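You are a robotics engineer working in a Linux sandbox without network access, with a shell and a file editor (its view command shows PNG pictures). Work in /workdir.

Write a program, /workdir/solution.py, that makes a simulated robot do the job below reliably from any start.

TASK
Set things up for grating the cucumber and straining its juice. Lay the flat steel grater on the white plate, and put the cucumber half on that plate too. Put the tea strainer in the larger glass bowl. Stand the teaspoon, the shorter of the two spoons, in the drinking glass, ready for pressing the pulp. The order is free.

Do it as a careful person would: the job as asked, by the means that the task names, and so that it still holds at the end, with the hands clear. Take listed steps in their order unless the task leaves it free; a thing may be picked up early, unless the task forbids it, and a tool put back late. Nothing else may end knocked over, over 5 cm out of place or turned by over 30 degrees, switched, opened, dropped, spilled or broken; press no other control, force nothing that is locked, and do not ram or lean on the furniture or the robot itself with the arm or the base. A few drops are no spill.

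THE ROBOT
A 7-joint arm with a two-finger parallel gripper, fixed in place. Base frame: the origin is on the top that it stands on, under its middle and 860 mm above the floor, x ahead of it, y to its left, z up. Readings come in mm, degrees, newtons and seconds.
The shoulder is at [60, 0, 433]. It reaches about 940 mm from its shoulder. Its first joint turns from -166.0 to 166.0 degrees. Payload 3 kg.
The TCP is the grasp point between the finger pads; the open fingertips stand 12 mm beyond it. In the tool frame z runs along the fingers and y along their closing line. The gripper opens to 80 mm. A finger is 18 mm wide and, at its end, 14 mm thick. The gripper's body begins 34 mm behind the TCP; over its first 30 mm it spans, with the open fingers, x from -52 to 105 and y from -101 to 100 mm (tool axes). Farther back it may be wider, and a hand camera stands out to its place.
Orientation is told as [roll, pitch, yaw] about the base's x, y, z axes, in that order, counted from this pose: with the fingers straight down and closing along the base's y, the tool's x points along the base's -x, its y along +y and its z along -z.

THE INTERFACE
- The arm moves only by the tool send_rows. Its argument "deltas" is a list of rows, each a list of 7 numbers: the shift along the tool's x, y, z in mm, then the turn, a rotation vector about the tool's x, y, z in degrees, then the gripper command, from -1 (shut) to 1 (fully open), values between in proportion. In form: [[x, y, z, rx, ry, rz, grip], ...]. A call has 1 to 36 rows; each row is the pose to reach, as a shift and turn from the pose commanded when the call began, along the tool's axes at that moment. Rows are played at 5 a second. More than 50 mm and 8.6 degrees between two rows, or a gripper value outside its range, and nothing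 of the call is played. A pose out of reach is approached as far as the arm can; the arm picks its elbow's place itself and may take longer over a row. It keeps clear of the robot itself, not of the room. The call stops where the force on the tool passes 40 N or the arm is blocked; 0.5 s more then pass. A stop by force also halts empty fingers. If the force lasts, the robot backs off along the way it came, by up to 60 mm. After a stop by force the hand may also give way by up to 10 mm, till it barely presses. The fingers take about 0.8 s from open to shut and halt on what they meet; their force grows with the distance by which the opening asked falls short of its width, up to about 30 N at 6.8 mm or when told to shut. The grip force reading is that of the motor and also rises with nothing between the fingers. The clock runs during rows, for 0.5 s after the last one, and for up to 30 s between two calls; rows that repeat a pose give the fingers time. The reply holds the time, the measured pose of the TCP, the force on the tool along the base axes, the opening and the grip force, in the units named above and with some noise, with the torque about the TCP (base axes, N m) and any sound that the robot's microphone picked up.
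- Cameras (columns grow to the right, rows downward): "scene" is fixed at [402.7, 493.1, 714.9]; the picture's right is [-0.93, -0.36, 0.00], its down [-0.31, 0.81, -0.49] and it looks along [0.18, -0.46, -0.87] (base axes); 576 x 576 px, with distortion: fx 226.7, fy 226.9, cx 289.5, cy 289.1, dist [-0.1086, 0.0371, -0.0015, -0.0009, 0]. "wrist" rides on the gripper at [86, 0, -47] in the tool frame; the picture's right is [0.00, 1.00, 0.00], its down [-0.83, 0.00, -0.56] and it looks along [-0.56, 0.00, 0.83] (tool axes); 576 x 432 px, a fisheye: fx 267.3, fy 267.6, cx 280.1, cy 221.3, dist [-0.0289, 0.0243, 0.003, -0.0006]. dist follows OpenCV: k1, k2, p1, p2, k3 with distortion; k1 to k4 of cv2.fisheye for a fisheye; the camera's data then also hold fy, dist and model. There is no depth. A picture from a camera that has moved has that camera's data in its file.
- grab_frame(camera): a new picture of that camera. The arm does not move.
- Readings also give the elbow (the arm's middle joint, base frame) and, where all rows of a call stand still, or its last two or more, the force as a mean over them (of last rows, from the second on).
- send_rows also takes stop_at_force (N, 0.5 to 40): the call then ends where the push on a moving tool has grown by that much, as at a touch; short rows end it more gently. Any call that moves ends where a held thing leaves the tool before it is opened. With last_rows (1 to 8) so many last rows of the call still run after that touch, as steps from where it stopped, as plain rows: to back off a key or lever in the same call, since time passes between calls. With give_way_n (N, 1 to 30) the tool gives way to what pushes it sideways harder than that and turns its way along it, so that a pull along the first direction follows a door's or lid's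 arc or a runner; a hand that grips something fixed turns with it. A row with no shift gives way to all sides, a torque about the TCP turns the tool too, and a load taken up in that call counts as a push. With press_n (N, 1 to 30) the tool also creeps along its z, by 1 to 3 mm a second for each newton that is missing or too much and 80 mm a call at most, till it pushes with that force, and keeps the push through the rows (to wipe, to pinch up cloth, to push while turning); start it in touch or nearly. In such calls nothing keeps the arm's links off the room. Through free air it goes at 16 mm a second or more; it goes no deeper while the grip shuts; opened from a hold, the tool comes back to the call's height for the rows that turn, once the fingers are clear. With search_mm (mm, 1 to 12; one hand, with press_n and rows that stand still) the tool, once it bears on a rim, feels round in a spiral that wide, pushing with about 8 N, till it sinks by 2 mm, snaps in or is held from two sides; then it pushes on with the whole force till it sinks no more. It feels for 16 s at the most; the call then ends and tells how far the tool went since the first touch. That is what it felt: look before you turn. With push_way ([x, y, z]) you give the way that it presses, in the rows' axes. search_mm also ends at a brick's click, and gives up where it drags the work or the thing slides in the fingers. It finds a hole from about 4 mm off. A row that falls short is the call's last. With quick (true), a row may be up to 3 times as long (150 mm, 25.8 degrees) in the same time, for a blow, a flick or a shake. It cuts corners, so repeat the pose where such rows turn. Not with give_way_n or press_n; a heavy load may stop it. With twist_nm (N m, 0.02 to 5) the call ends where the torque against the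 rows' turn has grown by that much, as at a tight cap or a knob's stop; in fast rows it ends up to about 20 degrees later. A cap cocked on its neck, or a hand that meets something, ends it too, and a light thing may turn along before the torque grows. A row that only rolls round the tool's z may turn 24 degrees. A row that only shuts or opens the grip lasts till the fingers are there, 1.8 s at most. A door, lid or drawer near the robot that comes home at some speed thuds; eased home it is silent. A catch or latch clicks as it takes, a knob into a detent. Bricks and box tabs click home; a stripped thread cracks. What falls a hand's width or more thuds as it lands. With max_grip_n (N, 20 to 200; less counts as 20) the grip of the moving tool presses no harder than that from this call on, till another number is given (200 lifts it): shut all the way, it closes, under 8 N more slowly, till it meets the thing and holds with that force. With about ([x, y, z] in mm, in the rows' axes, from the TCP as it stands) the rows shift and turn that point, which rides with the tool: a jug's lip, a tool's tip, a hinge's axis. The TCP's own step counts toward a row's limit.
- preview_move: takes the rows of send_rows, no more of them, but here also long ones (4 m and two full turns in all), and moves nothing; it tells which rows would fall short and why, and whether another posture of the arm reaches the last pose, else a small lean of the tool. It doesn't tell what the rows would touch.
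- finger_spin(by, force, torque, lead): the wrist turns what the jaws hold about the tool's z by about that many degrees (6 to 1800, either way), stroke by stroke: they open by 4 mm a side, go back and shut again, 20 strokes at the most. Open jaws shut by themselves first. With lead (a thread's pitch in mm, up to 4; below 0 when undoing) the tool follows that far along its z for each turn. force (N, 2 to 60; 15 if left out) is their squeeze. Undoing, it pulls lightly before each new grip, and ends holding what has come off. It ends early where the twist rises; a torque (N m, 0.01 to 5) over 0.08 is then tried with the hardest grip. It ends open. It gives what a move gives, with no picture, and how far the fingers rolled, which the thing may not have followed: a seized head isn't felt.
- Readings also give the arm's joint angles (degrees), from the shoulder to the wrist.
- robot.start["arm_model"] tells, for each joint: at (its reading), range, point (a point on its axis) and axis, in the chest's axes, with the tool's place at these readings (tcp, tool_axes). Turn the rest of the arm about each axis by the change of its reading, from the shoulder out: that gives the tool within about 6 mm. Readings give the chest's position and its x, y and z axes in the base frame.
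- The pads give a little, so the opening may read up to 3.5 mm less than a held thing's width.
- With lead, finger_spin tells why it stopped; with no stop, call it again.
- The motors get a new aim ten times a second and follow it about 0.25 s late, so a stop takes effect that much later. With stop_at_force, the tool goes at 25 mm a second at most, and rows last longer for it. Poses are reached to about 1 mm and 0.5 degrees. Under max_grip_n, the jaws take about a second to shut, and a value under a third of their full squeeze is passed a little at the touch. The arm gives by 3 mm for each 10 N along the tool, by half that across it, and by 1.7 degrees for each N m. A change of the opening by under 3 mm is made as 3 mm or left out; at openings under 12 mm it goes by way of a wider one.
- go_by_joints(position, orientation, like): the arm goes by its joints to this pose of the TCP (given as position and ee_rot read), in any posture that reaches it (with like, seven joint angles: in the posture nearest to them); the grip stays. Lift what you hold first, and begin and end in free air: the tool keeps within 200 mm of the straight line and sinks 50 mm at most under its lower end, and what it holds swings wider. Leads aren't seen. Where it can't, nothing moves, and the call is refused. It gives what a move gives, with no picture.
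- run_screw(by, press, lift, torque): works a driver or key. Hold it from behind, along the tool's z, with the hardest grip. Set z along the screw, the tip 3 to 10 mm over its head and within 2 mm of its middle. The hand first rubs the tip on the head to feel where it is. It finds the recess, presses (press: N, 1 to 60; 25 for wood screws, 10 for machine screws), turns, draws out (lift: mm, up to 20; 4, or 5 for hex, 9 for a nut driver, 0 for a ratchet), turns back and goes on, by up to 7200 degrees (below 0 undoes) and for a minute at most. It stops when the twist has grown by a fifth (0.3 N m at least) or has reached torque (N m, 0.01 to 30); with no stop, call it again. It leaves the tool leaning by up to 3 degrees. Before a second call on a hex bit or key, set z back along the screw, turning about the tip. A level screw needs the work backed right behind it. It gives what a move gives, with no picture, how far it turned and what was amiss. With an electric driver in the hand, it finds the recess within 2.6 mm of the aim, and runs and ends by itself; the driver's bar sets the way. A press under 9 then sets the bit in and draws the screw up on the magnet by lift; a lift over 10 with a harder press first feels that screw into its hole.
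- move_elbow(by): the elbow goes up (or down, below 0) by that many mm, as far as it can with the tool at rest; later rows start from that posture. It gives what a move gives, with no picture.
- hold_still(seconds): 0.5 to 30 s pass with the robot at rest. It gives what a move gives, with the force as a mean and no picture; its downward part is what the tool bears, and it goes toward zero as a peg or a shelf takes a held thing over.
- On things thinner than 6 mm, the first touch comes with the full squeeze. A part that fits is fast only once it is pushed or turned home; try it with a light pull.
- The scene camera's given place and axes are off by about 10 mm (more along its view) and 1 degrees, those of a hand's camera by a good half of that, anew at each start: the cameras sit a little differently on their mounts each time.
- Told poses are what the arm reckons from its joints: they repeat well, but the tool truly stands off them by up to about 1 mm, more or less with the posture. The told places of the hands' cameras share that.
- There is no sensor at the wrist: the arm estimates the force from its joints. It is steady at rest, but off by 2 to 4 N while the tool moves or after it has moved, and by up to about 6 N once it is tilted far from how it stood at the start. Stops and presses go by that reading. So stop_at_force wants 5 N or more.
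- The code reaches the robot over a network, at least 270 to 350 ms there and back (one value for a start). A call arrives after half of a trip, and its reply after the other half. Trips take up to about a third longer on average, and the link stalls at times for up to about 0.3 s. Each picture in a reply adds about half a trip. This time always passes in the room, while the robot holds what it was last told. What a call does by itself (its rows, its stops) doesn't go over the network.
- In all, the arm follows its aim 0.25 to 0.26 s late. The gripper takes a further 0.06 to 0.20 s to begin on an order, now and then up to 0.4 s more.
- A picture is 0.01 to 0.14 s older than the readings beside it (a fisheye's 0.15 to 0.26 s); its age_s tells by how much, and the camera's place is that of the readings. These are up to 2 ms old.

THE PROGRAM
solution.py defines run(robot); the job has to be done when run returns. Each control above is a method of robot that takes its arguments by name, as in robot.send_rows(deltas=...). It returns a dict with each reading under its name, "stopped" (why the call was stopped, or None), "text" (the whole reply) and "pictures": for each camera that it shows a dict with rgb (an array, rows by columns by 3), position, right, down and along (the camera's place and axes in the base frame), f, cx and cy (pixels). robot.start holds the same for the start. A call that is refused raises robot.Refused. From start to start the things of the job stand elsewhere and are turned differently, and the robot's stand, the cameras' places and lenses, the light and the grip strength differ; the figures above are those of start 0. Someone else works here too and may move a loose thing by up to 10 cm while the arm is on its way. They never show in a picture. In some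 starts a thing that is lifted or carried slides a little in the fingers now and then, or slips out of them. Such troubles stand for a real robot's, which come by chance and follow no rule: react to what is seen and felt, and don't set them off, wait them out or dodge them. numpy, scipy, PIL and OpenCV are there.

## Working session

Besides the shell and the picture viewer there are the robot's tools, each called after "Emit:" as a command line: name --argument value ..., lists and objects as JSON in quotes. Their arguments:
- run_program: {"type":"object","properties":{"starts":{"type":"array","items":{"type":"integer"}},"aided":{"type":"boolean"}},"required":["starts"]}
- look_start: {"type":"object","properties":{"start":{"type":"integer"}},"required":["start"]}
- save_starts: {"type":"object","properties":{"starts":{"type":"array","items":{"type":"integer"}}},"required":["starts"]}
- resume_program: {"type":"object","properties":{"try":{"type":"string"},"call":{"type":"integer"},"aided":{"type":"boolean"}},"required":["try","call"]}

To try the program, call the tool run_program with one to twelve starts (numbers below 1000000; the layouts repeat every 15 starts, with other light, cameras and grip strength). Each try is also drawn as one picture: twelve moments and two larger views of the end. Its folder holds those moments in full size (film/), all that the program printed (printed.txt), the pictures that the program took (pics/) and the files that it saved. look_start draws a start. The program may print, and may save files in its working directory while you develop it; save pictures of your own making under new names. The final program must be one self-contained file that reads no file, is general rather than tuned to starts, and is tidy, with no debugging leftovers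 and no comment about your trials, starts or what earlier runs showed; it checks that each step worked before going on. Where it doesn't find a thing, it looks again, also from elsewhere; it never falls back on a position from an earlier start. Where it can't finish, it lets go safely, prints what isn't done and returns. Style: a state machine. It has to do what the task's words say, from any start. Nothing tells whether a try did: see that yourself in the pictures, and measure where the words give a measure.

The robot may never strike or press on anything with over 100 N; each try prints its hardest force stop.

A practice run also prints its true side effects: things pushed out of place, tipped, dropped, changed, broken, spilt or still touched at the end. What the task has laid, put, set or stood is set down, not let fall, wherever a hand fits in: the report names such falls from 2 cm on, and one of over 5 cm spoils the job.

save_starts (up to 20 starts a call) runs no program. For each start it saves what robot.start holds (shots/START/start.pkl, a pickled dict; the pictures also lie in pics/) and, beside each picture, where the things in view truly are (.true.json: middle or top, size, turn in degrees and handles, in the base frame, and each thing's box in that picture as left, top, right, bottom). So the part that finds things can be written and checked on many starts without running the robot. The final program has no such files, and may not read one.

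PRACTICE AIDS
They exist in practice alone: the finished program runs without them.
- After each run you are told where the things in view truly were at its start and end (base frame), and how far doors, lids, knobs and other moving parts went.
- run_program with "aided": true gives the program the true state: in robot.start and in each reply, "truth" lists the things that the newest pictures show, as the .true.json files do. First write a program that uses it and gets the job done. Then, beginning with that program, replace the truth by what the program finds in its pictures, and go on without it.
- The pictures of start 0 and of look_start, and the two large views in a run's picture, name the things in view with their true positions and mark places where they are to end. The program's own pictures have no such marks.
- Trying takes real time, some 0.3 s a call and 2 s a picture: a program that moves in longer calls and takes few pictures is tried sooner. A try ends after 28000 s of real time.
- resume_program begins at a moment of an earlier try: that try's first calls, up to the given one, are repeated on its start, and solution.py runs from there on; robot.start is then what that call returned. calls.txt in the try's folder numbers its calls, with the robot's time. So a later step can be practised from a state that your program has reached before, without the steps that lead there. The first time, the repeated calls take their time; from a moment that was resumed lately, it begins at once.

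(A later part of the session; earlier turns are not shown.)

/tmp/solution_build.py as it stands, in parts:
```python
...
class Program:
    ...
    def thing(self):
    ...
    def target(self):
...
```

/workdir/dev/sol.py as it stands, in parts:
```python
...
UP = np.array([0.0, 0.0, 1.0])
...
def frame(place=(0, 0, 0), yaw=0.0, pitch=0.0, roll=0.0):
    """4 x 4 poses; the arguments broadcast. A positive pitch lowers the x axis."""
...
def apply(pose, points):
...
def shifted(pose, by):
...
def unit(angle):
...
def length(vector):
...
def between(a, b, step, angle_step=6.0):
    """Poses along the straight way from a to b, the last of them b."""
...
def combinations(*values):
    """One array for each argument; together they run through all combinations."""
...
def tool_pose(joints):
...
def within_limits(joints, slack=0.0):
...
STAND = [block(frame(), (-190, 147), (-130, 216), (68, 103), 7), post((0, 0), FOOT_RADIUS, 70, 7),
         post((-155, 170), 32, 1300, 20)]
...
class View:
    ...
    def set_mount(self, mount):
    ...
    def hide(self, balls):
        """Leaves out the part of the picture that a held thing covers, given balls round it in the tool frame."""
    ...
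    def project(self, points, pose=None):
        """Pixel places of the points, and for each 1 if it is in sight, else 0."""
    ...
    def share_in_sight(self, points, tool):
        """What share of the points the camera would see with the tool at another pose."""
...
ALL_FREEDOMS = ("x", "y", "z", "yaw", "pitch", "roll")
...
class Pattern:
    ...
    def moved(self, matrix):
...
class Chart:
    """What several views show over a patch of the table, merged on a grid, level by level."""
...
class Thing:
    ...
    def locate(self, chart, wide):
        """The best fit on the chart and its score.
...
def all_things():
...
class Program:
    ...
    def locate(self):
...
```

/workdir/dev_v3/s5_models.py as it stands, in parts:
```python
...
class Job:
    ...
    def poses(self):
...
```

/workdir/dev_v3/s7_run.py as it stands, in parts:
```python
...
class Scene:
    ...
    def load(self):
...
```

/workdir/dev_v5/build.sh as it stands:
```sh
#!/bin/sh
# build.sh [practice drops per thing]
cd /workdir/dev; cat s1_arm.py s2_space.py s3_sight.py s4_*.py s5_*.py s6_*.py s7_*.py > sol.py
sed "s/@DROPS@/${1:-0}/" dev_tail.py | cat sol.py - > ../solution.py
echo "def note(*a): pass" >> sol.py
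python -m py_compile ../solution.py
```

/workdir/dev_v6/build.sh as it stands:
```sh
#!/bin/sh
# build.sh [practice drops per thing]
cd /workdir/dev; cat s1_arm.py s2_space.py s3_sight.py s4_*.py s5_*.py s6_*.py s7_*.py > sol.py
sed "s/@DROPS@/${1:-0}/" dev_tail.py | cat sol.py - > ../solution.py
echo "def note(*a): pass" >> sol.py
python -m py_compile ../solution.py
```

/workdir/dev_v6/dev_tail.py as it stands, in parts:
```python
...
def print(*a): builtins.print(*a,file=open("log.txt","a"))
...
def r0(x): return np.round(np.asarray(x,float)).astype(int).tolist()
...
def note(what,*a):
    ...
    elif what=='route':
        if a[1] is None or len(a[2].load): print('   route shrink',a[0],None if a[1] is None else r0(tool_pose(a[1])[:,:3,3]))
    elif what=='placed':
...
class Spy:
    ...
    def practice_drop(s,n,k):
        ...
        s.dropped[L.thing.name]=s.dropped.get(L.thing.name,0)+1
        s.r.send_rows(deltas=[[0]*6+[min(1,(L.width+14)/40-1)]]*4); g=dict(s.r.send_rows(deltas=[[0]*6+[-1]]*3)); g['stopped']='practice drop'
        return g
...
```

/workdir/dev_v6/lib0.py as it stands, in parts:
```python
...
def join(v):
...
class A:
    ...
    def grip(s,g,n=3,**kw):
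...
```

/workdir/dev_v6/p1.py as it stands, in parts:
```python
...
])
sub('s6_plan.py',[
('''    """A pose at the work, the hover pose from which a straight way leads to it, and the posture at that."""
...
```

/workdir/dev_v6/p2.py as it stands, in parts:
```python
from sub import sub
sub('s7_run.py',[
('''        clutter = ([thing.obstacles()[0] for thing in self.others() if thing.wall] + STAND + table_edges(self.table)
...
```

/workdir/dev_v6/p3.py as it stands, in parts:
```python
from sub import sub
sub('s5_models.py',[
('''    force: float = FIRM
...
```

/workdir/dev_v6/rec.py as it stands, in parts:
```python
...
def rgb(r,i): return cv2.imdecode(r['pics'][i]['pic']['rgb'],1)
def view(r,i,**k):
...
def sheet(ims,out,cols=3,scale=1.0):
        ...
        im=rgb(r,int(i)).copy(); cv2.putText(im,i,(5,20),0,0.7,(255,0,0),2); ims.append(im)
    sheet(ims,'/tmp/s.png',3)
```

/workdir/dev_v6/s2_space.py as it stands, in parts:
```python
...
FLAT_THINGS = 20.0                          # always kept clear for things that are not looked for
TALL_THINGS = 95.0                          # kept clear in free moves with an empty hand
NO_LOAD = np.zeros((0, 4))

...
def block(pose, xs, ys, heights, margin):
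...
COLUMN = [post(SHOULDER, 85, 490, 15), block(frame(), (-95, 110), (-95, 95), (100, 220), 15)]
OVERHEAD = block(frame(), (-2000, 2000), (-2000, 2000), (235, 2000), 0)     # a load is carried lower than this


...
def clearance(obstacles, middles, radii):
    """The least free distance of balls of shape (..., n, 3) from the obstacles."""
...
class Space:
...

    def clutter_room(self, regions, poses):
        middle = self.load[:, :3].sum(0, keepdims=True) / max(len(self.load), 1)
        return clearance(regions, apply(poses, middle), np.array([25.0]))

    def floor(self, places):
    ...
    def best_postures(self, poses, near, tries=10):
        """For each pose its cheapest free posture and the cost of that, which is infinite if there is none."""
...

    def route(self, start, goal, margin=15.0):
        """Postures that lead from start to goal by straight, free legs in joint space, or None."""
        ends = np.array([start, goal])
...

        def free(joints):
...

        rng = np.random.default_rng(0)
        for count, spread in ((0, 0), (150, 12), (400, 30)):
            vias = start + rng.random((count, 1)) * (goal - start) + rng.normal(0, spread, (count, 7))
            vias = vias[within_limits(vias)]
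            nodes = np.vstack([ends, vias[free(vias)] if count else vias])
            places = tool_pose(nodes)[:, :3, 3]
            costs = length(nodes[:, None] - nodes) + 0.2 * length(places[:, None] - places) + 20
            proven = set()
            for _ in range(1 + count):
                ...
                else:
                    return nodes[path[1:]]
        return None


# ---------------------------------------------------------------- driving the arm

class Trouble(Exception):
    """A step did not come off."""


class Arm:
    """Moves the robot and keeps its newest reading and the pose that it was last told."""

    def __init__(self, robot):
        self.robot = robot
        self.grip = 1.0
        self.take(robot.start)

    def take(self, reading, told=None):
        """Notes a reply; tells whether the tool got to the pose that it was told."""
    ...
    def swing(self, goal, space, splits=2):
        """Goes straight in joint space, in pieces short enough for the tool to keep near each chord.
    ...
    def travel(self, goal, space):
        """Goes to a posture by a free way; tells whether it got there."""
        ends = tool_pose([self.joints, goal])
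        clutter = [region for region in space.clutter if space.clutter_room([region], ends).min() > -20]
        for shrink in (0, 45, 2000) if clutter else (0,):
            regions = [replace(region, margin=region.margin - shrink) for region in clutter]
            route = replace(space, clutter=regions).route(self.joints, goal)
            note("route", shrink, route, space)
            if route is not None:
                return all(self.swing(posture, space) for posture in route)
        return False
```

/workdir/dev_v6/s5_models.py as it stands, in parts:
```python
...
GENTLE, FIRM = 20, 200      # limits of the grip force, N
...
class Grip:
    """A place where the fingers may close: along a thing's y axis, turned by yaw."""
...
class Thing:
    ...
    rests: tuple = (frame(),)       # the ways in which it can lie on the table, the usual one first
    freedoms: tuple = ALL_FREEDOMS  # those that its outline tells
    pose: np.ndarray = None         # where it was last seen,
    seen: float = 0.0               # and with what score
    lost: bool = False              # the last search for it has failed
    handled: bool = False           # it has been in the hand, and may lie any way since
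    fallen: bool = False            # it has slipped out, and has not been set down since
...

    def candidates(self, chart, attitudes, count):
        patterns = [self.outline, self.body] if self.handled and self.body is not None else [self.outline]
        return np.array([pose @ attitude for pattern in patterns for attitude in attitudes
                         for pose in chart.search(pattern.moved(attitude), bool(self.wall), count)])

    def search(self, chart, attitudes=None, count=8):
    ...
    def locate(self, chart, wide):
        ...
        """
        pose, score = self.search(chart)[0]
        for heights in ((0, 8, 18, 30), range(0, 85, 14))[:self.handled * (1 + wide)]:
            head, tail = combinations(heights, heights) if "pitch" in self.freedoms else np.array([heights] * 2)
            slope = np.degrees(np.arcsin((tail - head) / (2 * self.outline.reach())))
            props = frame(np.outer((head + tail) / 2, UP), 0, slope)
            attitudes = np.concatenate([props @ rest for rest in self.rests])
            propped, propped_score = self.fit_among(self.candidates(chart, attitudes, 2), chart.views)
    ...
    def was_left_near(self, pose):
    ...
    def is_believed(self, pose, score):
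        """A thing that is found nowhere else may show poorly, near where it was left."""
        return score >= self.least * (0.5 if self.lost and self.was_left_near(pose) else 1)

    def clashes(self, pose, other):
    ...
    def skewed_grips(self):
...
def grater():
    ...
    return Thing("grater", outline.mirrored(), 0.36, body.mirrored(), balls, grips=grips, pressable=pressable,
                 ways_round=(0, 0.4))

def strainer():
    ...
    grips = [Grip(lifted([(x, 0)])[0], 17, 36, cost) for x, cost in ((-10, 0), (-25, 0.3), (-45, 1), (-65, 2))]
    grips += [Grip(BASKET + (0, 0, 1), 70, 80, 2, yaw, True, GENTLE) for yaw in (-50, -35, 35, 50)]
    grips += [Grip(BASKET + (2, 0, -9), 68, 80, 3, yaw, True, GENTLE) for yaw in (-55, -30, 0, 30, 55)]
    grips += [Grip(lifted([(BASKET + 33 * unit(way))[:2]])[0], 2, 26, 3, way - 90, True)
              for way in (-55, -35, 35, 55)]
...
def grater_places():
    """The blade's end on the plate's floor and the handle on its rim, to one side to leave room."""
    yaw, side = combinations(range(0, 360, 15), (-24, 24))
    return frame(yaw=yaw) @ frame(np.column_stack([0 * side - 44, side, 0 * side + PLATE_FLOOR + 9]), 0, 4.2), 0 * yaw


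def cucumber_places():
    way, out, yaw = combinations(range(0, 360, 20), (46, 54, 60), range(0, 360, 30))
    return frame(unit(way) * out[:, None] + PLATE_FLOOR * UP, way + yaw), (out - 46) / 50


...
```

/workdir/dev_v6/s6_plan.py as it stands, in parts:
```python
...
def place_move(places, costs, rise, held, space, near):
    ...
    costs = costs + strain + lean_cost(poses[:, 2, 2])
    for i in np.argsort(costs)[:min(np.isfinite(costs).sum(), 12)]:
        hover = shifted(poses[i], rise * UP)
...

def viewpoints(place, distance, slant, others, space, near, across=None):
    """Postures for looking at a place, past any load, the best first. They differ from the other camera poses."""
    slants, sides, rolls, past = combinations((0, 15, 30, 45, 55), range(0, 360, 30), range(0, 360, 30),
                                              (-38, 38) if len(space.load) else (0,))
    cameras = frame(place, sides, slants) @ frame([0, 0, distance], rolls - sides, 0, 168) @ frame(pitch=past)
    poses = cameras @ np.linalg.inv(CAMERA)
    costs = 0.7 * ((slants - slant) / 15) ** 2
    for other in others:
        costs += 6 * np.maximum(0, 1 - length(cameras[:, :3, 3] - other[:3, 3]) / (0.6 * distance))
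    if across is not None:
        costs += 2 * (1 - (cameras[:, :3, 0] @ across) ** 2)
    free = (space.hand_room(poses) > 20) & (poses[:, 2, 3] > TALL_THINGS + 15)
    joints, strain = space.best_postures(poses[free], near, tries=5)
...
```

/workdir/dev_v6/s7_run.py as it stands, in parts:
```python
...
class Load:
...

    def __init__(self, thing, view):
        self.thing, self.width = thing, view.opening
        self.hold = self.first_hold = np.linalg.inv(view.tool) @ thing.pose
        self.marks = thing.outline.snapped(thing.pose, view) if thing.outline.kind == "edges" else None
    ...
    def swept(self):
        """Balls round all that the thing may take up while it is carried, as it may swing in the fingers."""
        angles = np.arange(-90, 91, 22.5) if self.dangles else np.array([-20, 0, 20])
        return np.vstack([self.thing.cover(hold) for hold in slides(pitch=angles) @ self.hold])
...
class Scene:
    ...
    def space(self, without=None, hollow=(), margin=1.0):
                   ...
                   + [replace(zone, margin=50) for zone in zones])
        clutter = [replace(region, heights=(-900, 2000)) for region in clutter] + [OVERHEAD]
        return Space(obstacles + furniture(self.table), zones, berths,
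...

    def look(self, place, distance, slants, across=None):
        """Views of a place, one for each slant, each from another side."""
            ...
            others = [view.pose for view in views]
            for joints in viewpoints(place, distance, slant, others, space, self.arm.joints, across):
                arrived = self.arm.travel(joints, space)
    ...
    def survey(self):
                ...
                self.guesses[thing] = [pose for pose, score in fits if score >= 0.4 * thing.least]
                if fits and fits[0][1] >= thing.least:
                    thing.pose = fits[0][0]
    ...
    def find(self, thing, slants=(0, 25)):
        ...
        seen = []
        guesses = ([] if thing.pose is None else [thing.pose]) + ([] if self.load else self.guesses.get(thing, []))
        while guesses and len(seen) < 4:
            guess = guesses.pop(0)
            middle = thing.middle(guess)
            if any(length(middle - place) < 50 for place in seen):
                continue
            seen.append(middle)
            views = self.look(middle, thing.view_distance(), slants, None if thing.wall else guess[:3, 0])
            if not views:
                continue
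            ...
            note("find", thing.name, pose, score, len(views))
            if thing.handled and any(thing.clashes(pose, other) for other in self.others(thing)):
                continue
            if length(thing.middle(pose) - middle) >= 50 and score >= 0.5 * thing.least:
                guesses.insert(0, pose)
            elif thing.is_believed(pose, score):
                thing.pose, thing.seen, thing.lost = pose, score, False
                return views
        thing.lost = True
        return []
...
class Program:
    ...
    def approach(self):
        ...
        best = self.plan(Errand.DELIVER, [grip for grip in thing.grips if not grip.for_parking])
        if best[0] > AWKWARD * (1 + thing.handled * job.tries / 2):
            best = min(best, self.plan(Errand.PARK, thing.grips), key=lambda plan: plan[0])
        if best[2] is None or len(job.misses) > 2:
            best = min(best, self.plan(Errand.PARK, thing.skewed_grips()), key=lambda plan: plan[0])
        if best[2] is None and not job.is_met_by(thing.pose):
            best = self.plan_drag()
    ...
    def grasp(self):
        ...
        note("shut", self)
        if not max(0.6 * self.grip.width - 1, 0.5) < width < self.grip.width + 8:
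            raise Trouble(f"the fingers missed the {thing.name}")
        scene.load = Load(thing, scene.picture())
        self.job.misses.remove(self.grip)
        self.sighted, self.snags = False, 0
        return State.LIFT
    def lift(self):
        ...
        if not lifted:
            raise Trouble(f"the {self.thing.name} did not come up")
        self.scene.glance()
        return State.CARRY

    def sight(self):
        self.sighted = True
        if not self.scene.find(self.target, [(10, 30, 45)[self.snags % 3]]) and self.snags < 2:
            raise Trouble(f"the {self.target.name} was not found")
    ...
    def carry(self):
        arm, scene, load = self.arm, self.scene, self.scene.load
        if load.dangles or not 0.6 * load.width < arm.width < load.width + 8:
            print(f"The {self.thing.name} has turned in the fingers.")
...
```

```bash
cd /workdir/dev && cat sub.py && python - <<'E'
from sub import sub
sub('s2_space.py',[
('''OVERHEAD = block(frame(), (-2000, 2000), (-2000, 2000), (235, 2000), 0)     # a load is carried lower than this
''',''),
('''    def clutter_room(self, regions, poses):
        middle = self.load[:, :3].sum(0, keepdims=True) / max(len(self.load), 1)
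        return clearance(regions, apply(poses, middle), np.array([25.0]))
''','''    def load_middle(self, poses):
        return apply(poses, self.load[:, :3].sum(0, keepdims=True) / max(len(self.load), 1))

    def clutter_room(self, regions, poses):
        return clearance(regions, self.load_middle(poses), np.array([25.0]))
'''),
('''    def route(self, start, goal, margin=15.0):
''','''    def waypoints(self, start, goal, count, spread):
        """Postures strewn about the way from start to goal. Some are at the height of that way, some over its ends."""
        rng, shares = np.random.default_rng(0), np.linspace(0, 1, count)[:, None]
        straight = start + shares * (goal - start)
        strewn, level = straight + rng.normal(0, spread, (count, 7)), tool_pose(straight)
        level[:, 2, 3] = np.linspace(level[0, 2, 3], level[-1, 2, 3], count)
        level = shifted(level, spread * rng.normal(0, (6, 6, 0.5), (count, 3)))
        level, costs = self.best_postures(level, (start + goal) / 2, tries=3)
        risen = [follow(end, between(tool_pose(end), shifted(tool_pose(end), 90 * UP), 30)) for end in (start, goal)]
        return np.vstack([strewn[within_limits(strewn)], level[np.isfinite(costs)],
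                          *[way for way in risen if way is not None]])

    def route(self, start, goal, margin=15.0):
'''),
('''        rng = np.random.default_rng(0)
        for count, spread in ((0, 0), (150, 12), (400, 30)):
            vias = start + rng.random((count, 1)) * (goal - start) + rng.normal(0, spread, (count, 7))
            vias = vias[within_limits(vias)]
            nodes = np.vstack([ends, vias[free(vias)] if count else vias])
''','''        for count, spread in ((0, 0), (120, 12), (300, 30)):
            vias = self.waypoints(start, goal, count, spread) if count else ends[:0]
            nodes = np.vstack([ends, vias[free(vias)] if count else vias])
'''),
('''        """Goes to a posture by a free way; tells whether it got there."""
        ends = tool_pose([self.joints, goal])
        clutter = [region for region in space.clutter if space.clutter_room([region], ends).min() > -20]
        for shrink in (0, 45, 2000) if clutter else (0,):
            regions = [replace(region, margin=region.margin - shrink) for region in clutter]
            route = replace(space, clutter=regions).route(self.joints, goal)
            note("route", shrink, route, space)
            if route is not None:
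                return all(self.swing(posture, space) for posture in route)
        return False
''','''        """Goes to a posture by a free way; tells whether it got there."""
        route = space.careful_route(self.joints, goal)
        return route is not None and all(self.swing(posture, space) for posture in route)
'''),
('''                    return nodes[path[1:]]
        return None
''','''                    return nodes[path[1:]]
        return None

    def careful_route(self, start, goal):
        """A route on which a load that slipped out would do least harm: as low and as clear of clutter as can be."""
        if not len(self.load):
            return self.route(start, goal)
        ends = tool_pose([start, goal])
        clutter = [region for region in self.clutter if self.clutter_room([region], ends).min() > -20]
        height = max(self.load_middle(ends)[..., 2].max() + 3, CARRY_HEIGHT)
        for extra, shrink in ((0, 0), (50, 0), (100, 45), (2000, 2000)):
            regions = [replace(region, margin=region.margin - shrink) for region in clutter]
            ceiling = block(frame(), (-2000, 2000), (-2000, 2000), (height + extra + 40, 9000), 0)
            route = replace(self, clutter=regions + [ceiling]).route(start, goal)
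            note("route", extra, route, self)
            if route is not None:
                return route
        return None
'''),
('''NO_LOAD =''','''CARRY_HEIGHT = 92.0                         # a load is carried no higher than this without need
NO_LOAD ='''),
])
sub('s6_plan.py',[
('''    for i in np.argsort(costs)[:min(np.isfinite(costs).sum(), 12)]:''','''    for i in np.argsort(costs)[:min(np.isfinite(costs).sum(), 45)]:'''),
('''def viewpoints(place, distance, slant, others, space, near, across=None):
    """Postures for looking at a place, past any load, the best first. They differ from the other camera poses."""
    slants, sides, rolls, past = combinations((0, 15, 30, 45, 55), range(0, 360, 30), range(0, 360, 30),
                                              (-38, 38) if len(space.load) else (0,))
''','''def viewpoints(place, distance, slant, space, near, others, vain=(), across=None):
    """Postures for looking at a place, the best first. A load is kept low and out of the way.

    They stand apart from the other camera poses, and are also turned otherwise than those that were in vain.
    """
    loaded = len(space.load) > 0
    slants, sides, rolls, past = combinations((0, 15, 30, 45, 55, 63)[:5 + loaded], range(0, 360, 30),
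                                              range(0, 360, 30), (-38, 38) if loaded else (0,))
'''),
('''    for other in others:
        costs += 6 * np.maximum(0, 1 - length(cameras[:, :3, 3] - other[:3, 3]) / (0.6 * distance))
''','''    for other in (*others, *vain):
        costs += 6 * np.maximum(0, 1 - length(cameras[:, :3, 3] - other[:3, 3]) / (0.6 * distance))
    for other in vain:
        costs += 2 * np.maximum(0, (cameras[:, :3, :3] * other[:3, :3]).sum((1, 2)) - 1)
    if loaded:
        height = space.load_middle(poses)[:, 0, 2] - max(CARRY_HEIGHT, 2 * place[2])
        costs += 4 * (height > 0) + np.maximum(height, 0) / 15
'''),
('''(poses[:, 2, 3] > TALL_THINGS + 15)''','''(poses[:, 2, 3] > (FLAT_THINGS if loaded else TALL_THINGS) + 15)'''),
])
sub('s5_models.py',[
('''    grips += [Grip(BASKET + (0, 0, 1), 70, 80, 2, yaw, True, GENTLE) for yaw in (-50, -35, 35, 50)]
    grips += [Grip(BASKET + (2, 0, -9), 68, 80, 3, yaw, True, GENTLE) for yaw in (-55, -30, 0, 30, 55)]
''','''    grips += [Grip(tuple(BASKET + (0, 0, 1)), 70, 80, 2, yaw, True, GENTLE) for yaw in (-50, -35, 35, 50)]
    grips += [Grip(tuple(BASKET + (2, 0, -9)), 68, 80, 3, yaw, True, GENTLE) for yaw in (-55, -30, 0, 30, 55)]
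'''),
('''    freedoms: tuple = ALL_FREEDOMS  # those that its outline tells
''','''    freedoms: tuple = ALL_FREEDOMS  # those that its outline tells
    swing: float = 20.0             # how far it may swing in the fingers unnoticed
'''),
('''    lost: bool = False              # the last search for it has failed
''','''    vain: tuple = ()                # the camera poses from which it has been looked for in vain since,
    lost: bool = False              # and whether a whole search has failed
'''),
('''                 ways_round=(0, 0.4))''','''                 ways_round=(0, 0.4), swing=8)'''),
('''    def candidates(self, chart, attitudes, count):
        patterns = [self.outline, self.body] if self.handled and self.body is not None else [self.outline]
        return np.array([pose @ attitude for pattern in patterns for attitude in attitudes
                         for pose in chart.search(pattern.moved(attitude), bool(self.wall), count)])
''','''    def candidates(self, chart, attitudes, count):
        patterns = [self.outline, self.body] if self.handled and self.body is not None else [self.outline]
        return np.array([pose @ attitude for pattern in patterns for attitude in attitudes
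                         for pose in chart.search(pattern.moved(attitude), bool(self.wall), count)])
'''),
('''        pose, score = self.search(chart)[0]
        for heights''','''        pose, score = self.search(chart)[0]
        if self.wall and self.pose is not None:
            stay, stay_score = self.fit(self.pose, chart.views)
            if stay_score > max(self.least, 0.6 * score):
                return stay, stay_score
        for heights'''),
('''        """A thing that is found nowhere else may show poorly, near where it was left."""
        return score >= self.least * (0.5 if self.lost and self.was_left_near(pose) else 1)
''','''        """Far from where it was, a thing has to show well. One that is found nowhere else may show poorly near there."""
        if self.seen and length(self.middle(pose) - self.middle()) > 300:
            return score >= self.least + 0.1
        return score >= self.least * (0.5 if self.lost and self.was_left_near(pose) else 1)
'''),
('''    """The blade's end on the plate's floor and the handle on its rim, to one side to leave room."""
    yaw, side = combinations(range(0, 360, 15), (-24, 24))
    return frame(yaw=yaw) @ frame(np.column_stack([0 * side - 44, side, 0 * side + PLATE_FLOOR + 9]), 0, 4.2), 0 * yaw
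''','''    """The blade's end on the plate's floor and the handle on its rim, to one side to leave room."""
    yaw, side = combinations(range(0, 360, 15), (-24, 24, -34, 34))
    middles = np.column_stack([-22.4 - 0.9 * abs(side), side, 0 * side + PLATE_FLOOR + 9])
    return frame(yaw=yaw) @ frame(middles, 0, 4.2), (abs(side) - 24) / 3
'''),
('''    way, out, yaw = combinations(range(0, 360, 20), (46, 54, 60), range(0, 360, 30))
    return frame(unit(way) * out[:, None] + PLATE_FLOOR * UP, way + yaw), (out - 46) / 50
''','''    """To one side of the plate's floor and best along its edge, to leave room."""
    way, out, yaw = combinations(range(0, 360, 20), (46, 54, 60), range(0, 360, 30))
    return frame(unit(way) * out[:, None] + PLATE_FLOOR * UP, way + yaw), abs(out - 54) / 30 + abs(unit(yaw)[:, 0])
'''),
])
sub('s7_run.py',[
('''    def __init__(self, thing, view):
        self.thing, self.width = thing, view.opening
''','''    def __init__(self, thing, view):
        self.thing = thing
'''),
('''else np.array([-20, 0, 20])''','''else self.thing.swing * np.array([-1, 0, 1])'''),
('''for region in clutter] + [OVERHEAD]''','''for region in clutter]'''),
('''    def look(self, place, distance, slants, across=None):''','''    def look(self, place, distance, slants, vain=(), across=None):'''),
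('''viewpoints(place, distance, slant, others, space, self.arm.joints, across)''','''viewpoints(place, distance, slant, space, self.arm.joints, others, vain, across)'''),
('''                if fits and fits[0][1] >= thing.least:''','''                if fits and fits[0][1] >= thing.least and thing.is_believed(*fits[0]):'''),
('''        guesses = ([] if thing.pose is None else [thing.pose]) + ([] if self.load else self.guesses.get(thing, []))
        while guesses and len(seen) < 4:
            guess = guesses.pop(0)
            middle = thing.middle(guess)
            if any(length(middle - place) < 50 for place in seen):
                continue
            seen.append(middle)
            views = self.look(middle, thing.view_distance(), slants, None if thing.wall else guess[:3, 0])
''','''        guesses = ([] if thing.pose is None else [thing.pose] * 2) + ([] if self.load else self.guesses.get(thing, []))
        while guesses and len(seen) < (3 if self.load else 5):
            guess = guesses.pop(0)
            middle = thing.middle(guess)
            if sum(length(middle - place) < 50 for place in seen) > (guess is thing.pose):
                continue
            seen.append(middle)
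            views = self.look(middle, thing.view_distance(), slants, thing.vain, None if thing.wall else guess[:3, 0])
'''),
('''            if thing.handled and any(thing.clashes(pose, other) for other in self.others(thing)):
                continue
            if length(thing.middle(pose) - middle) >= 50 and score >= 0.5 * thing.least:
                guesses.insert(0, pose)
            elif thing.is_believed(pose, score):
                thing.pose, thing.seen, thing.lost = pose, score, False
                return views
''','''            free = not any(thing.clashes(pose, other) for other in self.others(thing) if other.seen or thing.handled)
            if free and length(thing.middle(pose) - middle) >= 50 and score >= 0.5 * thing.least:
                guesses.insert(0, pose)
            elif free and thing.is_believed(pose, score):
                thing.pose, thing.seen, thing.vain, thing.lost = pose, score, (), False
                return views
            elif guess is thing.pose:
                thing.vain = (*thing.vain[-3:], *[view.pose for view in views])
'''),
('''        if best[0] > AWKWARD * (1 + thing.handled * job.tries / 2):
            best = min(best, self.plan(Errand.PARK, thing.grips), key=lambda plan: plan[0])
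        if best[2] is None or len(job.misses) > 2:
            best = min(best, self.plan(Errand.PARK, thing.skewed_grips()), key=lambda plan: plan[0])
''','''        if best[0] > AWKWARD * (1 + thing.handled * job.tries / 2):
            best = min(best, self.plan(Errand.PARK, thing.grips), key=lambda plan: plan[0])
        if best[2] is None or (len(job.misses) > 2 and best[0] > AWKWARD):
            best = min(best, self.plan(Errand.PARK, thing.skewed_grips()), key=lambda plan: plan[0])
'''),
('''        if not max(0.6 * self.grip.width - 1, 0.5) < width < self.grip.width + 8:
            raise Trouble(f"the fingers missed the {thing.name}")
        scene.load = Load(thing, scene.picture())
        self.job.misses.remove(self.grip)
''','''        if not max(0.7 * self.grip.width - 4, 0.5) < width < self.grip.width + 8:
            raise Trouble(f"the fingers missed the {thing.name}")
        scene.load = Load(thing, scene.picture())
'''),
('''            raise Trouble(f"the {self.thing.name} did not come up")
''','''            raise Trouble(f"the {self.thing.name} did not come up")
        self.job.misses.clear()
'''),
('''not 0.6 * load.width < arm.width < load.width + 8:''','''not 0.55 * self.grip.width < arm.width < self.grip.width + 8:'''),
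('''[(10, 30, 45)[self.snags % 3]]''','''[(45, 20, 35)[self.snags % 3]]'''),
])
sub('dev_tail.py',[("(L.width+14)/40-1","(P.grip.width+14)/40-1"),("print('   route shrink',a[0],None if a[1] is None else r0(tool_pose(a[1])[:,:3,3]))","print('   route extra',a[0],None if a[1] is None else r0(a[2].load_middle(tool_pose(a[1]))[:,0]))")])
E
./build.sh 0; cat > t23.py <<'E'
from t8 import *
class FL(Load):
    def __init__(s,thing,hold): s.thing=thing; s.hold=hold; s.dangles=False; s.marks=None
def leg(sp,a,b):
    import sol; log=[]; sol.note=lambda *x: log.append(x[1]); t0=time.time()
    rt=sp.careful_route(a,b)
    if rt is None: return 'NOROUTE'
    Q=np.concatenate([np.linspace(p,q,30) for p,q in zip([a,*rt],rt)]); z=sp.load_middle(tool_pose(Q))[:,0,2]
    return f'e{log[-1]} n{len(rt)} z{z[0]:.0f}<{z.max():.0f}>{z[-1]:.0f} {time.time()-t0:.0f}s'
def carry(P,errand,move,grip):
    S=P.scene; hold=np.linalg.inv(move.way[-1])@P.thing.pose; S.load=FL(P.thing,hold); P.arm.width=grip.width; P.arm.joints=move.posture
    S.view=S.overview[0]; v=S.view; v.opening=grip.width; v.set_mount(S.mount); v.hide(S.load.cover())
    m=P.placing(errand,P.places(errand),hold,grip,move.posture); t0=time.time()
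    if errand is Errand.DELIVER: m=from_aside(m,P.target,P.placing_space(errand,hold,grip),S.space(),lambda T:S.shows(P.target,T))
    sp=S.space(); out=''; q=move.posture
    if errand is Errand.DELIVER and not S.shows(P.target,m.way[0]):
        vp=viewpoints(P.target.middle(),P.target.view_distance(),45,sp,q,[])
        if len(vp):
            T=tool_pose(vp[0]); out='SIGHT '+leg(sp,q,vp[0])+f' sh{S.view.share_in_sight(apply(P.target.pose,P.target.outline.points),T):.1f} '; q=vp[0]
        else: out='NOVIEW '
    out+=leg(sp,q,m.posture)
    d=f"{P.thing.name[:5]}{' PARK' if errand is Errand.PARK else ''} w{len(m.way)} {out}"
    P.thing.pose=m.way[-1]@hold; S.load=None; P.arm.width=80; P.arm.joints=m.posture
    if errand is Errand.DELIVER: P.target.filled=True
    return d
def job2(P,j):
    P.take_up(j); out=[]
    for k in range(3):
        j.tries+=1; b=P.plan(Errand.DELIVER,[g for g in j.thing.grips if not g.for_parking])
        if b[0]>AWKWARD*(1+j.thing.handled*j.tries/2): b=min(b,P.plan(Errand.PARK,j.thing.grips),key=lambda p:p[0])
        if b[2] is None: out.append(j.thing.name+' NONE'); break
        out.append(carry(P,*b[1:])); P.thing.handled=True
        if b[1] is not Errand.PARK: break
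    return ' > '.join(out)
if __name__=='__main__':
  for i in map(int,sys.argv[1:]):
    P=setup(i,True); t0=time.time()
    print(i,' | '.join(job2(P,j) for j in P.jobs),round(time.time()-t0),flush=True)
E
export OMP_NUM_THREADS=1; (python t23.py 0 1 2 3 4 5 6 7 > /tmp/a.txt 2>&1 & python t23.py 8 9 10 11 12 13 14 > /tmp/b.txt 2>&1; wait); cat /tmp/a.txt /tmp/b.txt
```

```text
def sub(path, pairs):
    s=open(path).read()
    for a,b in pairs:
        assert s.count(a)==1,(path,s.count(a),a)
        s=s.replace(a,b)
    open(path,'w').write(s)
0 grate w4 e0 n2 z88<88>60 1s | cucum w4 e100 n3 z105<105>63 11s | tea s w4 e100 n2 z108<149>149 12s | teasp w4 e50 n2 z92<194>178 7s 36
1 grate w4 SIGHT e50 n2 z88<129>75 9s sh0.8 e0 n3 z75<82>60 0s | cucum w4 e0 n1 z105<105>63 0s | tea s w4 e100 n3 z108<157>149 17s | teasp w4 e50 n2 z92<222>180 6s 41
2 grate w4 e0 n1 z88<88>60 0s | cucum w4 e2000 n2 z105<105>63 13s | tea s PARK w2 e0 n3 z109<110>100 1s > tea s w4 e2000 n2 z109<269>149 19s | teasp w4 e0 n2 z92<180>180 6s 47
3 grate w4 SIGHT e50 n2 z88<97>75 7s sh0.8 e50 n3 z75<133>60 4s | cucum w4 e0 n1 z105<105>63 0s | tea s w4 e0 n3 z108<150>149 2s | teasp w4 e0 n2 z92<181>180 4s 26
4 grate w4 SIGHT e0 n1 z88<88>78 0s sh0.7 e0 n1 z78<78>60 0s | cucum w4 e100 n3 z105<123>63 12s | tea s w4 e100 n3 z108<149>149 19s | teasp w4 e0 n2 z92<180>180 2s 42
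5 grate w4 e50 n3 z88<118>56 5s | cucum w4 e2000 n2 z105<105>63 13s | tea s PARK w2 e0 n1 z109<109>100 0s > tea s w4 e100 n2 z109<149>149 16s | teasp w4 e50 n2 z92<200>180 6s 49
6 grate w4 e0 n1 z88<88>60 0s | cucum w4 e0 n1 z105<105>63 0s | tea s w4 e100 n2 z108<149>149 18s | teasp w4 e0 n2 z92<180>180 4s 30
7 grate w4 e0 n1 z88<88>60 0s | cucum w4 e0 n1 z105<105>63 0s | tea s w4 e0 n2 z108<149>149 0s | teasp w4 e50 n2 z92<224>180 7s 13
8 grate PARK w2 e0 n1 z88<88>78 0s > grate w4 e0 n1 z88<88>60 0s | cucum w4 e0 n2 z105<105>63 1s | tea s w4 e0 n3 z108<151>148 3s | teasp PARK w2 e0 n2 z92<92>83 0s > teasp w4 e50 n3 z93<194>172 10s 26
9 grate w4 SIGHT e0 n1 z88<88>78 0s sh0.5 e0 n1 z78<78>60 0s | cucum w4 e0 n2 z105<105>63 0s | tea s w4 e100 n3 z108<179>149 14s | teasp w4 e0 n3 z92<177>175 2s 27
10 grate w4 e0 n2 z88<88>60 0s | cucum w4 e0 n2 z105<105>64 0s | tea s PARK w2 e0 n1 z109<109>100 0s > tea s w4 e0 n2 z109<149>149 0s | teasp w4 e0 n3 z92<180>180 9s 18
11 grate w4 e0 n2 z88<90>60 1s | cucum w4 e0 n3 z105<105>63 3s | tea s w4 e0 n2 z108<149>149 0s | teasp w4 e0 n2 z92<182>180 3s 14
12 grate w4 e0 n1 z88<88>60 0s | cucum w4 e0 n1 z105<105>63 0s | tea s PARK w2 e0 n1 z109<109>100 0s > tea s w4 e100 n2 z109<157>149 12s | teasp PARK w2 e0 n1 z92<92>83 0s > teasp w4 e0 n2 z93<177>177 2s 29
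13 grate w4 e0 n1 z88<88>60 0s | cucum w4 e0 n2 z105<105>63 2s | tea s w4 e0 n2 z108<149>149 1s | teasp w4 e0 n2 z92<183>180 1s 11
14 grate w4 e0 n3 z88<88>56 2s | cucum w4 e0 n4 z105<105>63 3s | tea s w4 e0 n3 z108<150>150 1s | teasp w4 e0 n2 z92<175>175 1s 14
```

```bash
cd /workdir/dev && cat > t44.py <<'E'
from t23 import *
import t23,cv2
IM=[]
def leg(sp,a,b):
    ends=tool_pose([a,b]); cl=[r for r in sp.clutter if sp.clutter_room([r],ends).min()>-20]; out=''
    h=max(sp.load_middle(ends)[...,2].max()+3,92)
    for mg,shr in ((15,0),(9,0),(15,45),(15,2000)):
        ce=block(frame(),(-2000,2000),(-2000,2000),(h+25+mg,9000),0)
        rt=replace(sp,clutter=[replace(r,margin=r.margin-shr) for r in cl]+[ce]).route(a,b,mg); out+=f' {mg}/{shr}:{None if rt is None else len(rt)}'
    im=np.full((500,500,3),255,np.uint8); X,Y=np.meshgrid(np.arange(500)*3.-500,750-np.arange(500)*3.)
    for z,c in ((10,(200,200,200)),(45,(140,140,140)),(80,(60,60,60))):
        im[clearance(sp.obstacles+STAND+sp.zones+sp.berths,np.stack([X,Y,0*X+z],-1)[...,None,:],np.zeros(1))<0]=c
    for T,c in zip(ends,((255,0,0),(0,0,255))):
        for p in apply(T,sp.load[:,:3]): cv2.circle(im,(int((p[0]+500)/3),int((750-p[1])/3)),1,c,-1)
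    IM.append(im); return out
t23.leg=leg
for i in (1,3,5):
    P=setup(i,True); print(i,job2(P,P.jobs[0]))
import rec; rec.sheet(IM,'/tmp/s.png',3,0.8)
E
python t44.py
```

```text
1 grate w4 SIGHT  15/0:None 9/0:3 15/45:3 15/2000:3 sh0.8  15/0:3 9/0:2 15/45:3 15/2000:3
3 grate w4 SIGHT  15/0:None 9/0:3 15/45:None 15/2000:None sh0.8  15/0:None 9/0:3 15/45:5 15/2000:5
5 grate w4  15/0:None 9/0:None 15/45:None 15/2000:4
```

View /tmp/s.png

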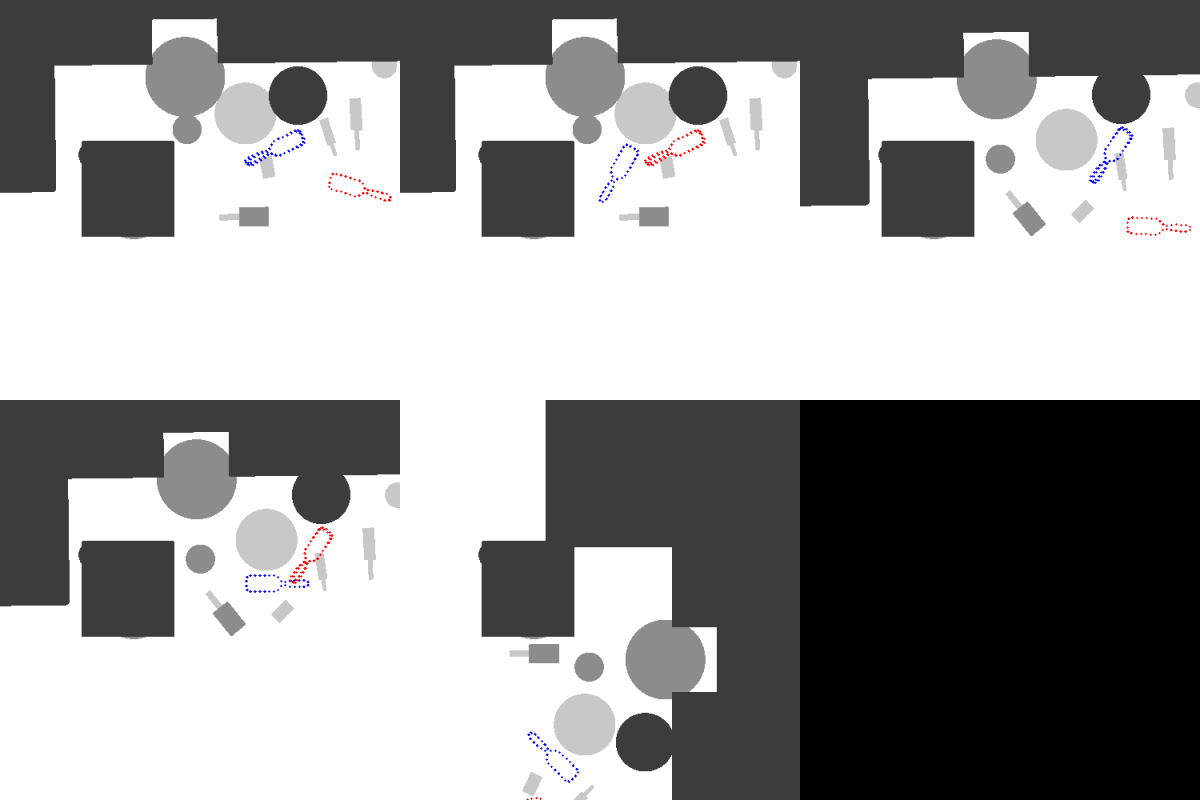

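```bash
cd /workdir/dev && python - <<'E'
from sub import sub
sub('s2_space.py',[
('''    def route(self, start, goal, margin=15.0):''','''    def route(self, start, goal, margin=(15, 15, 12, 6, 10)):'''),
('''        for extra, shrink in ((0, 0), (50, 0), (100, 45), (2000, 2000)):''','''        for extra, shrink in ((0, 0), (0, 45), (60, 0), (60, 45), (60, 2000), (2000, 2000)):'''),
('''(height + extra + 40, 9000)''','''(height + extra + 35, 9000)'''),
('''note("route", extra, route, self)''','''note("route", (extra, shrink), route, self)'''),
])
E
./build.sh 0; export OMP_NUM_THREADS=1; (python t23.py 0 1 2 3 4 5 6 7 > /tmp/a.txt 2>&1 & python t23.py 8 9 10 11 12 13 14 > /tmp/b.txt 2>&1; wait); cat /tmp/a.txt /tmp/b.txt | sed 's/, /,/g'
```

```text
0 grate w4 e(0,0) n2 z88<88>60 1s | cucum w4 e(0,45) n3 z105<105>63 5s | tea s w4 e(0,45) n2 z108<149>149 5s | teasp w4 e(0,0) n2 z92<181>178 1s 16
1 grate w4 SIGHT e(0,0) n3 z88<92>75 3s sh0.8 e(0,0) n3 z75<82>60 1s | cucum w4 e(0,0) n1 z105<105>63 0s | tea s w4 e(0,45) n3 z108<152>149 11s | teasp w4 e(0,0) n2 z92<182>180 0s 23
2 grate w4 e(0,0) n1 z88<88>60 0s | cucum w4 e(0,0) n5 z105<105>63 4s | tea s PARK w2 e(0,0) n3 z109<109>100 1s > tea s w4 e(60,2000) n3 z109<169>149 26s | teasp w4 e(0,0) n2 z92<180>180 2s 42
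3 grate w4 SIGHT e(60,0) n2 z88<97>75 20s sh0.8 e(0,0) n4 z75<85>60 4s | cucum w4 e(0,0) n1 z105<105>63 0s | tea s w4 e(0,0) n2 z108<149>149 0s | teasp w4 e(0,0) n2 z92<183>180 1s 31
4 grate w4 SIGHT e(0,0) n1 z88<88>78 0s sh0.7 e(0,0) n1 z78<78>60 0s | cucum w4 e(0,45) n3 z105<105>63 6s | tea s w4 e(0,45) n3 z108<149>149 14s | teasp w4 e(0,0) n2 z92<180>180 1s 32
5 grate w4 e(60,0) n2 z88<146>56 14s | cucum w4 e(60,2000) n2 z105<105>63 18s | tea s PARK w2 e(0,0) n1 z109<109>100 0s > tea s w4 e(0,45) n2 z109<149>149 8s | teasp w4 e(0,0) n2 z92<180>180 0s 49
6 grate w4 e(0,0) n1 z88<88>60 0s | cucum w4 e(0,0) n1 z105<105>63 0s | tea s w4 e(0,45) n2 z108<149>149 9s | teasp w4 e(0,0) n2 z92<180>180 0s 17
7 grate w4 e(0,0) n1 z88<88>60 0s | cucum w4 e(0,0) n1 z105<105>63 0s | tea s w4 e(0,0) n2 z108<149>149 0s | teasp w4 e(0,0) n2 z92<182>180 1s 8
8 grate PARK w2 e(0,0) n1 z88<88>78 0s > grate w4 e(0,0) n1 z88<88>60 0s | cucum w4 e(0,0) n2 z105<105>63 1s | tea s w4 e(0,0) n2 z108<149>148 2s | teasp PARK w2 e(0,0) n1 z92<92>83 0s > teasp w4 e(0,0) n3 z93<172>172 2s 15
9 grate w4 SIGHT e(0,0) n1 z88<88>78 0s sh0.5 e(0,0) n1 z78<78>60 0s | cucum w4 e(0,0) n2 z105<105>63 0s | tea s w4 e(0,45) n3 z108<149>149 9s | teasp w4 e(0,0) n2 z92<175>175 1s 19
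10 grate w4 e(0,0) n2 z88<88>60 0s | cucum w4 e(0,0) n2 z105<105>64 0s | tea s PARK w2 e(0,0) n1 z109<109>100 0s > tea s w4 e(0,0) n1 z109<149>149 0s | teasp w4 e(0,0) n2 z92<180>180 1s 10
11 grate w4 e(0,0) n2 z88<88>60 0s | cucum w4 e(0,0) n3 z105<105>63 3s | tea s w4 e(0,0) n2 z108<149>149 0s | teasp w4 e(0,0) n2 z92<182>180 1s 10
12 grate w4 e(0,0) n1 z88<88>60 0s | cucum w4 e(0,0) n1 z105<105>63 0s | tea s PARK w2 e(0,0) n1 z109<109>100 0s > tea s w4 e(0,0) n4 z109<149>149 4s | teasp PARK w2 e(0,0) n1 z92<92>83 0s > teasp w4 e(0,0) n2 z93<177>177 0s 17
13 grate w4 e(0,0) n1 z88<88>60 0s | cucum w4 e(0,0) n3 z105<105>63 1s | tea s w4 e(0,0) n2 z108<149>149 0s | teasp w4 e(0,0) n2 z92<180>180 0s 7
14 grate w4 e(0,0) n2 z88<88>56 1s | cucum w4 e(0,0) n3 z105<105>63 2s | tea s w4 e(0,0) n2 z108<150>150 0s | teasp w4 e(0,0) n2 z92<175>175 0s 11
```

```bash
cd /workdir/dev && cp s2_space.py /tmp/s2_keep.py && python - <<'E'
from sub import sub
sub('s2_space.py',[
('''        level = shifted(level, spread * rng.normal(0, (6, 6, 0.5), (count, 3)))
''','''        level[::2, :3, 3] = rng.permutation(level[::2, :3, 3])
        level = shifted(level, spread * rng.normal(0, (4, 4, 0.3), (count, 3)))
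'''),
])
E
./build.sh 0; export OMP_NUM_THREADS=1; (python t23.py 0 1 2 3  > /tmp/a.txt 2>&1 & python t23.py 4 5 6 9 > /tmp/b.txt 2>&1; wait); cat /tmp/a.txt /tmp/b.txt | sed 's/, /,/g'
```

```text
0 grate w4 e(0,0) n3 z88<88>60 1s | cucum w4 e(0,45) n3 z105<105>63 6s | tea s w4 e(0,45) n2 z108<149>149 5s | teasp w4 e(0,0) n2 z92<180>178 2s 20
1 grate w4 SIGHT e(0,0) n3 z88<91>75 5s sh0.8 e(0,0) n3 z75<90>60 2s | cucum w4 e(0,0) n1 z105<105>63 0s | tea s w4 e(0,45) n2 z108<150>149 9s | teasp w4 e(0,0) n2 z92<182>180 0s 23
2 grate w4 e(0,0) n1 z88<88>60 0s | cucum w4 e(60,2000) n2 z105<105>63 14s | tea s PARK w2 e(0,0) n3 z109<110>100 1s > tea s w4 e(60,2000) n4 z109<199>149 27s | teasp w4 e(0,0) n2 z92<180>180 0s 51
3 grate w4 SIGHT e(0,0) n3 z88<91>75 4s sh0.8 e(60,0) n2 z75<133>60 19s | cucum w4 e(0,0) n1 z105<105>63 0s | tea s w4 e(0,0) n2 z108<149>149 0s | teasp w4 e(0,0) n2 z92<182>180 1s 34
4 grate w4 SIGHT e(0,0) n1 z88<88>78 0s sh0.7 e(0,0) n1 z78<78>60 0s | cucum w4 e(60,2000) n2 z105<105>63 19s | tea s w4 e(0,45) n3 z108<149>149 16s | teasp w4 e(0,0) n2 z92<180>180 1s 46
5 grate w4 e(0,45) n3 z88<90>56 12s | cucum w4 e(60,2000) n2 z105<105>63 20s | tea s PARK w2 e(0,0) n1 z109<109>100 0s > tea s w4 e(0,45) n2 z109<149>149 8s | teasp w4 e(0,0) n2 z92<184>180 1s 48
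6 grate w4 e(0,0) n1 z88<88>60 0s | cucum w4 e(0,0) n1 z105<105>63 0s | tea s w4 e(0,45) n2 z108<149>149 9s | teasp w4 e(0,0) n2 z92<180>180 0s 18
9 grate w4 SIGHT e(0,0) n1 z88<88>78 0s sh0.5 e(0,0) n1 z78<78>60 0s | cucum w4 e(0,0) n2 z105<105>63 0s | tea s w4 e(0,45) n2 z108<149>149 6s | teasp w4 e(0,0) n3 z92<175>175 1s 16
```

```bash
cd /workdir/dev && python - <<'E'
from sub import sub
sub('s2_space.py',[
('(4, 4, 0.3)','(5, 5, 0.4)'),
('''            costs = length(nodes[:, None] - nodes) + 0.2 * length(places[:, None] - places) + 20
''','''            gaps = length(nodes[:, None] - nodes) + 0.2 * length(places[:, None] - places)
            costs = 20 + gaps + gaps ** 2 * spread / 2000
'''),
])
E
./build.sh 0; export OMP_NUM_THREADS=1; (python t23.py 0 1 2 3  > /tmp/a.txt 2>&1 & python t23.py 4 5 6 9 > /tmp/b.txt 2>&1; wait); cat /tmp/a.txt /tmp/b.txt | sed 's/, /,/g'
```

```text
0 grate w4 e(0,0) n4 z88<88>60 1s | cucum w4 e(0,45) n3 z105<105>63 6s | tea s w4 e(0,45) n2 z108<149>149 5s | teasp w4 e(0,0) n2 z92<178>178 2s 20
1 grate w4 SIGHT e(0,0) n4 z88<88>75 1s sh0.8 e(0,0) n3 z75<90>60 1s | cucum w4 e(0,0) n1 z105<105>63 0s | tea s w4 e(0,45) n4 z108<150>149 7s | teasp w4 e(0,0) n4 z92<180>180 3s 21
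2 grate w4 e(0,0) n1 z88<88>60 0s | cucum w4 e(60,2000) n3 z105<105>63 16s | tea s PARK w2 e(0,0) n4 z109<109>100 0s > tea s w4 e(60,2000) n6 z109<194>149 28s | teasp w4 e(0,0) n6 z92<180>180 0s 54
3 grate w4 SIGHT e(0,0) n5 z88<89>75 3s sh0.8 e(0,45) n6 z75<82>60 12s | cucum w4 e(0,0) n1 z105<105>63 0s | tea s w4 e(0,0) n3 z108<149>149 0s | teasp w4 e(0,0) n3 z92<180>180 2s 25
4 grate w4 SIGHT e(0,0) n1 z88<88>78 0s sh0.7 e(0,0) n1 z78<78>60 0s | cucum w4 e(0,45) n4 z105<105>63 6s | tea s w4 e(0,45) n3 z108<149>149 8s | teasp w4 e(0,0) n3 z92<180>180 1s 26
5 grate w4 e(0,45) n5 z88<88>56 8s | cucum w4 e(0,45) n6 z105<105>63 5s | tea s PARK w2 e(0,0) n1 z109<109>100 0s > tea s w4 e(0,45) n4 z109<149>149 6s | teasp w4 e(0,0) n3 z92<180>180 0s 26
6 grate w4 e(0,0) n1 z88<88>60 0s | cucum w4 e(0,0) n1 z105<105>63 0s | tea s w4 e(0,45) n4 z108<149>149 5s | teasp w4 e(0,0) n4 z92<180>180 0s 10
9 grate w4 SIGHT e(0,0) n1 z88<88>78 0s sh0.5 e(0,0) n1 z78<78>60 0s | cucum w4 e(0,0) n2 z105<105>63 0s | tea s w4 e(0,45) n3 z108<149>149 6s | teasp w4 e(0,0) n3 z92<176>175 1s 15
```

```bash
cd /workdir/dev && python - <<'E'
from sub import sub
sub('s2_space.py',[
('''        for count, spread in ((0, 0), (120, 12), (300, 30)):
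            vias = self.waypoints(start, goal, count, spread) if count else ends[:0]
''','''        for count, spread, leg in ((0, 0, np.inf), (120, 12, 500), (300, 30, 70)):
            vias = self.waypoints(start, goal, count, spread) if count else ends[:0]
'''),
('gaps ** 2 * spread / 2000','gaps ** 2 / leg'),
])
E
./build.sh 0; cat > t45.py <<'E'
from sol import *
import rec,time
r=rec.load('021_start47'); ims=[]
for last in (50,53,77,80,87):
    views=[rec.view(r,i) for i in range(last-2,last+1)]
    t=all_things()['cucumber half']; t.handled=True
    t.rests=(frame(),frame((0,0,36),pitch=89)@frame((0,0,-20)))
    t.pose=frame((300,-390,0)); chart=Chart(views,t.pose,(150,150))
    t0=time.time(); pose,score=t.locate(chart,True); print(last,round(score,2),np.round(apply(pose,[(0,0,20)])),np.round(pose[:3,0],2),round(time.time()-t0))
    if last in(50,77):
        for v in views:
            im=v.rgb.copy()
            for p,w in zip(v.project(apply(pose,t.outline.points))[0],t.outline.weights): cv2.circle(im,(int(p.real),int(p.imag)),1,(255,0,0) if w>0 else (0,0,255),-1)
            ims.append(im)
rec.sheet(ims,'/tmp/s.png',3,0.8)
E
python t45.py
```

```text
50 0.64 [[ 307. -383.   36.]] [ 0.01  0.01 -1.  ] 4
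53 0.61 [[ 304. -382.   36.]] [-0.01  0.01 -1.  ] 3
77 0.64 [[ 307. -384.   36.]] [ 0.01  0.01 -1.  ] 3
80 0.62 [[ 303. -382.   36.]] [-0.01  0.01 -1.  ] 3
87 0.53 [[ 306. -390.   36.]] [ 0.01  0.01 -1.  ] 3
```

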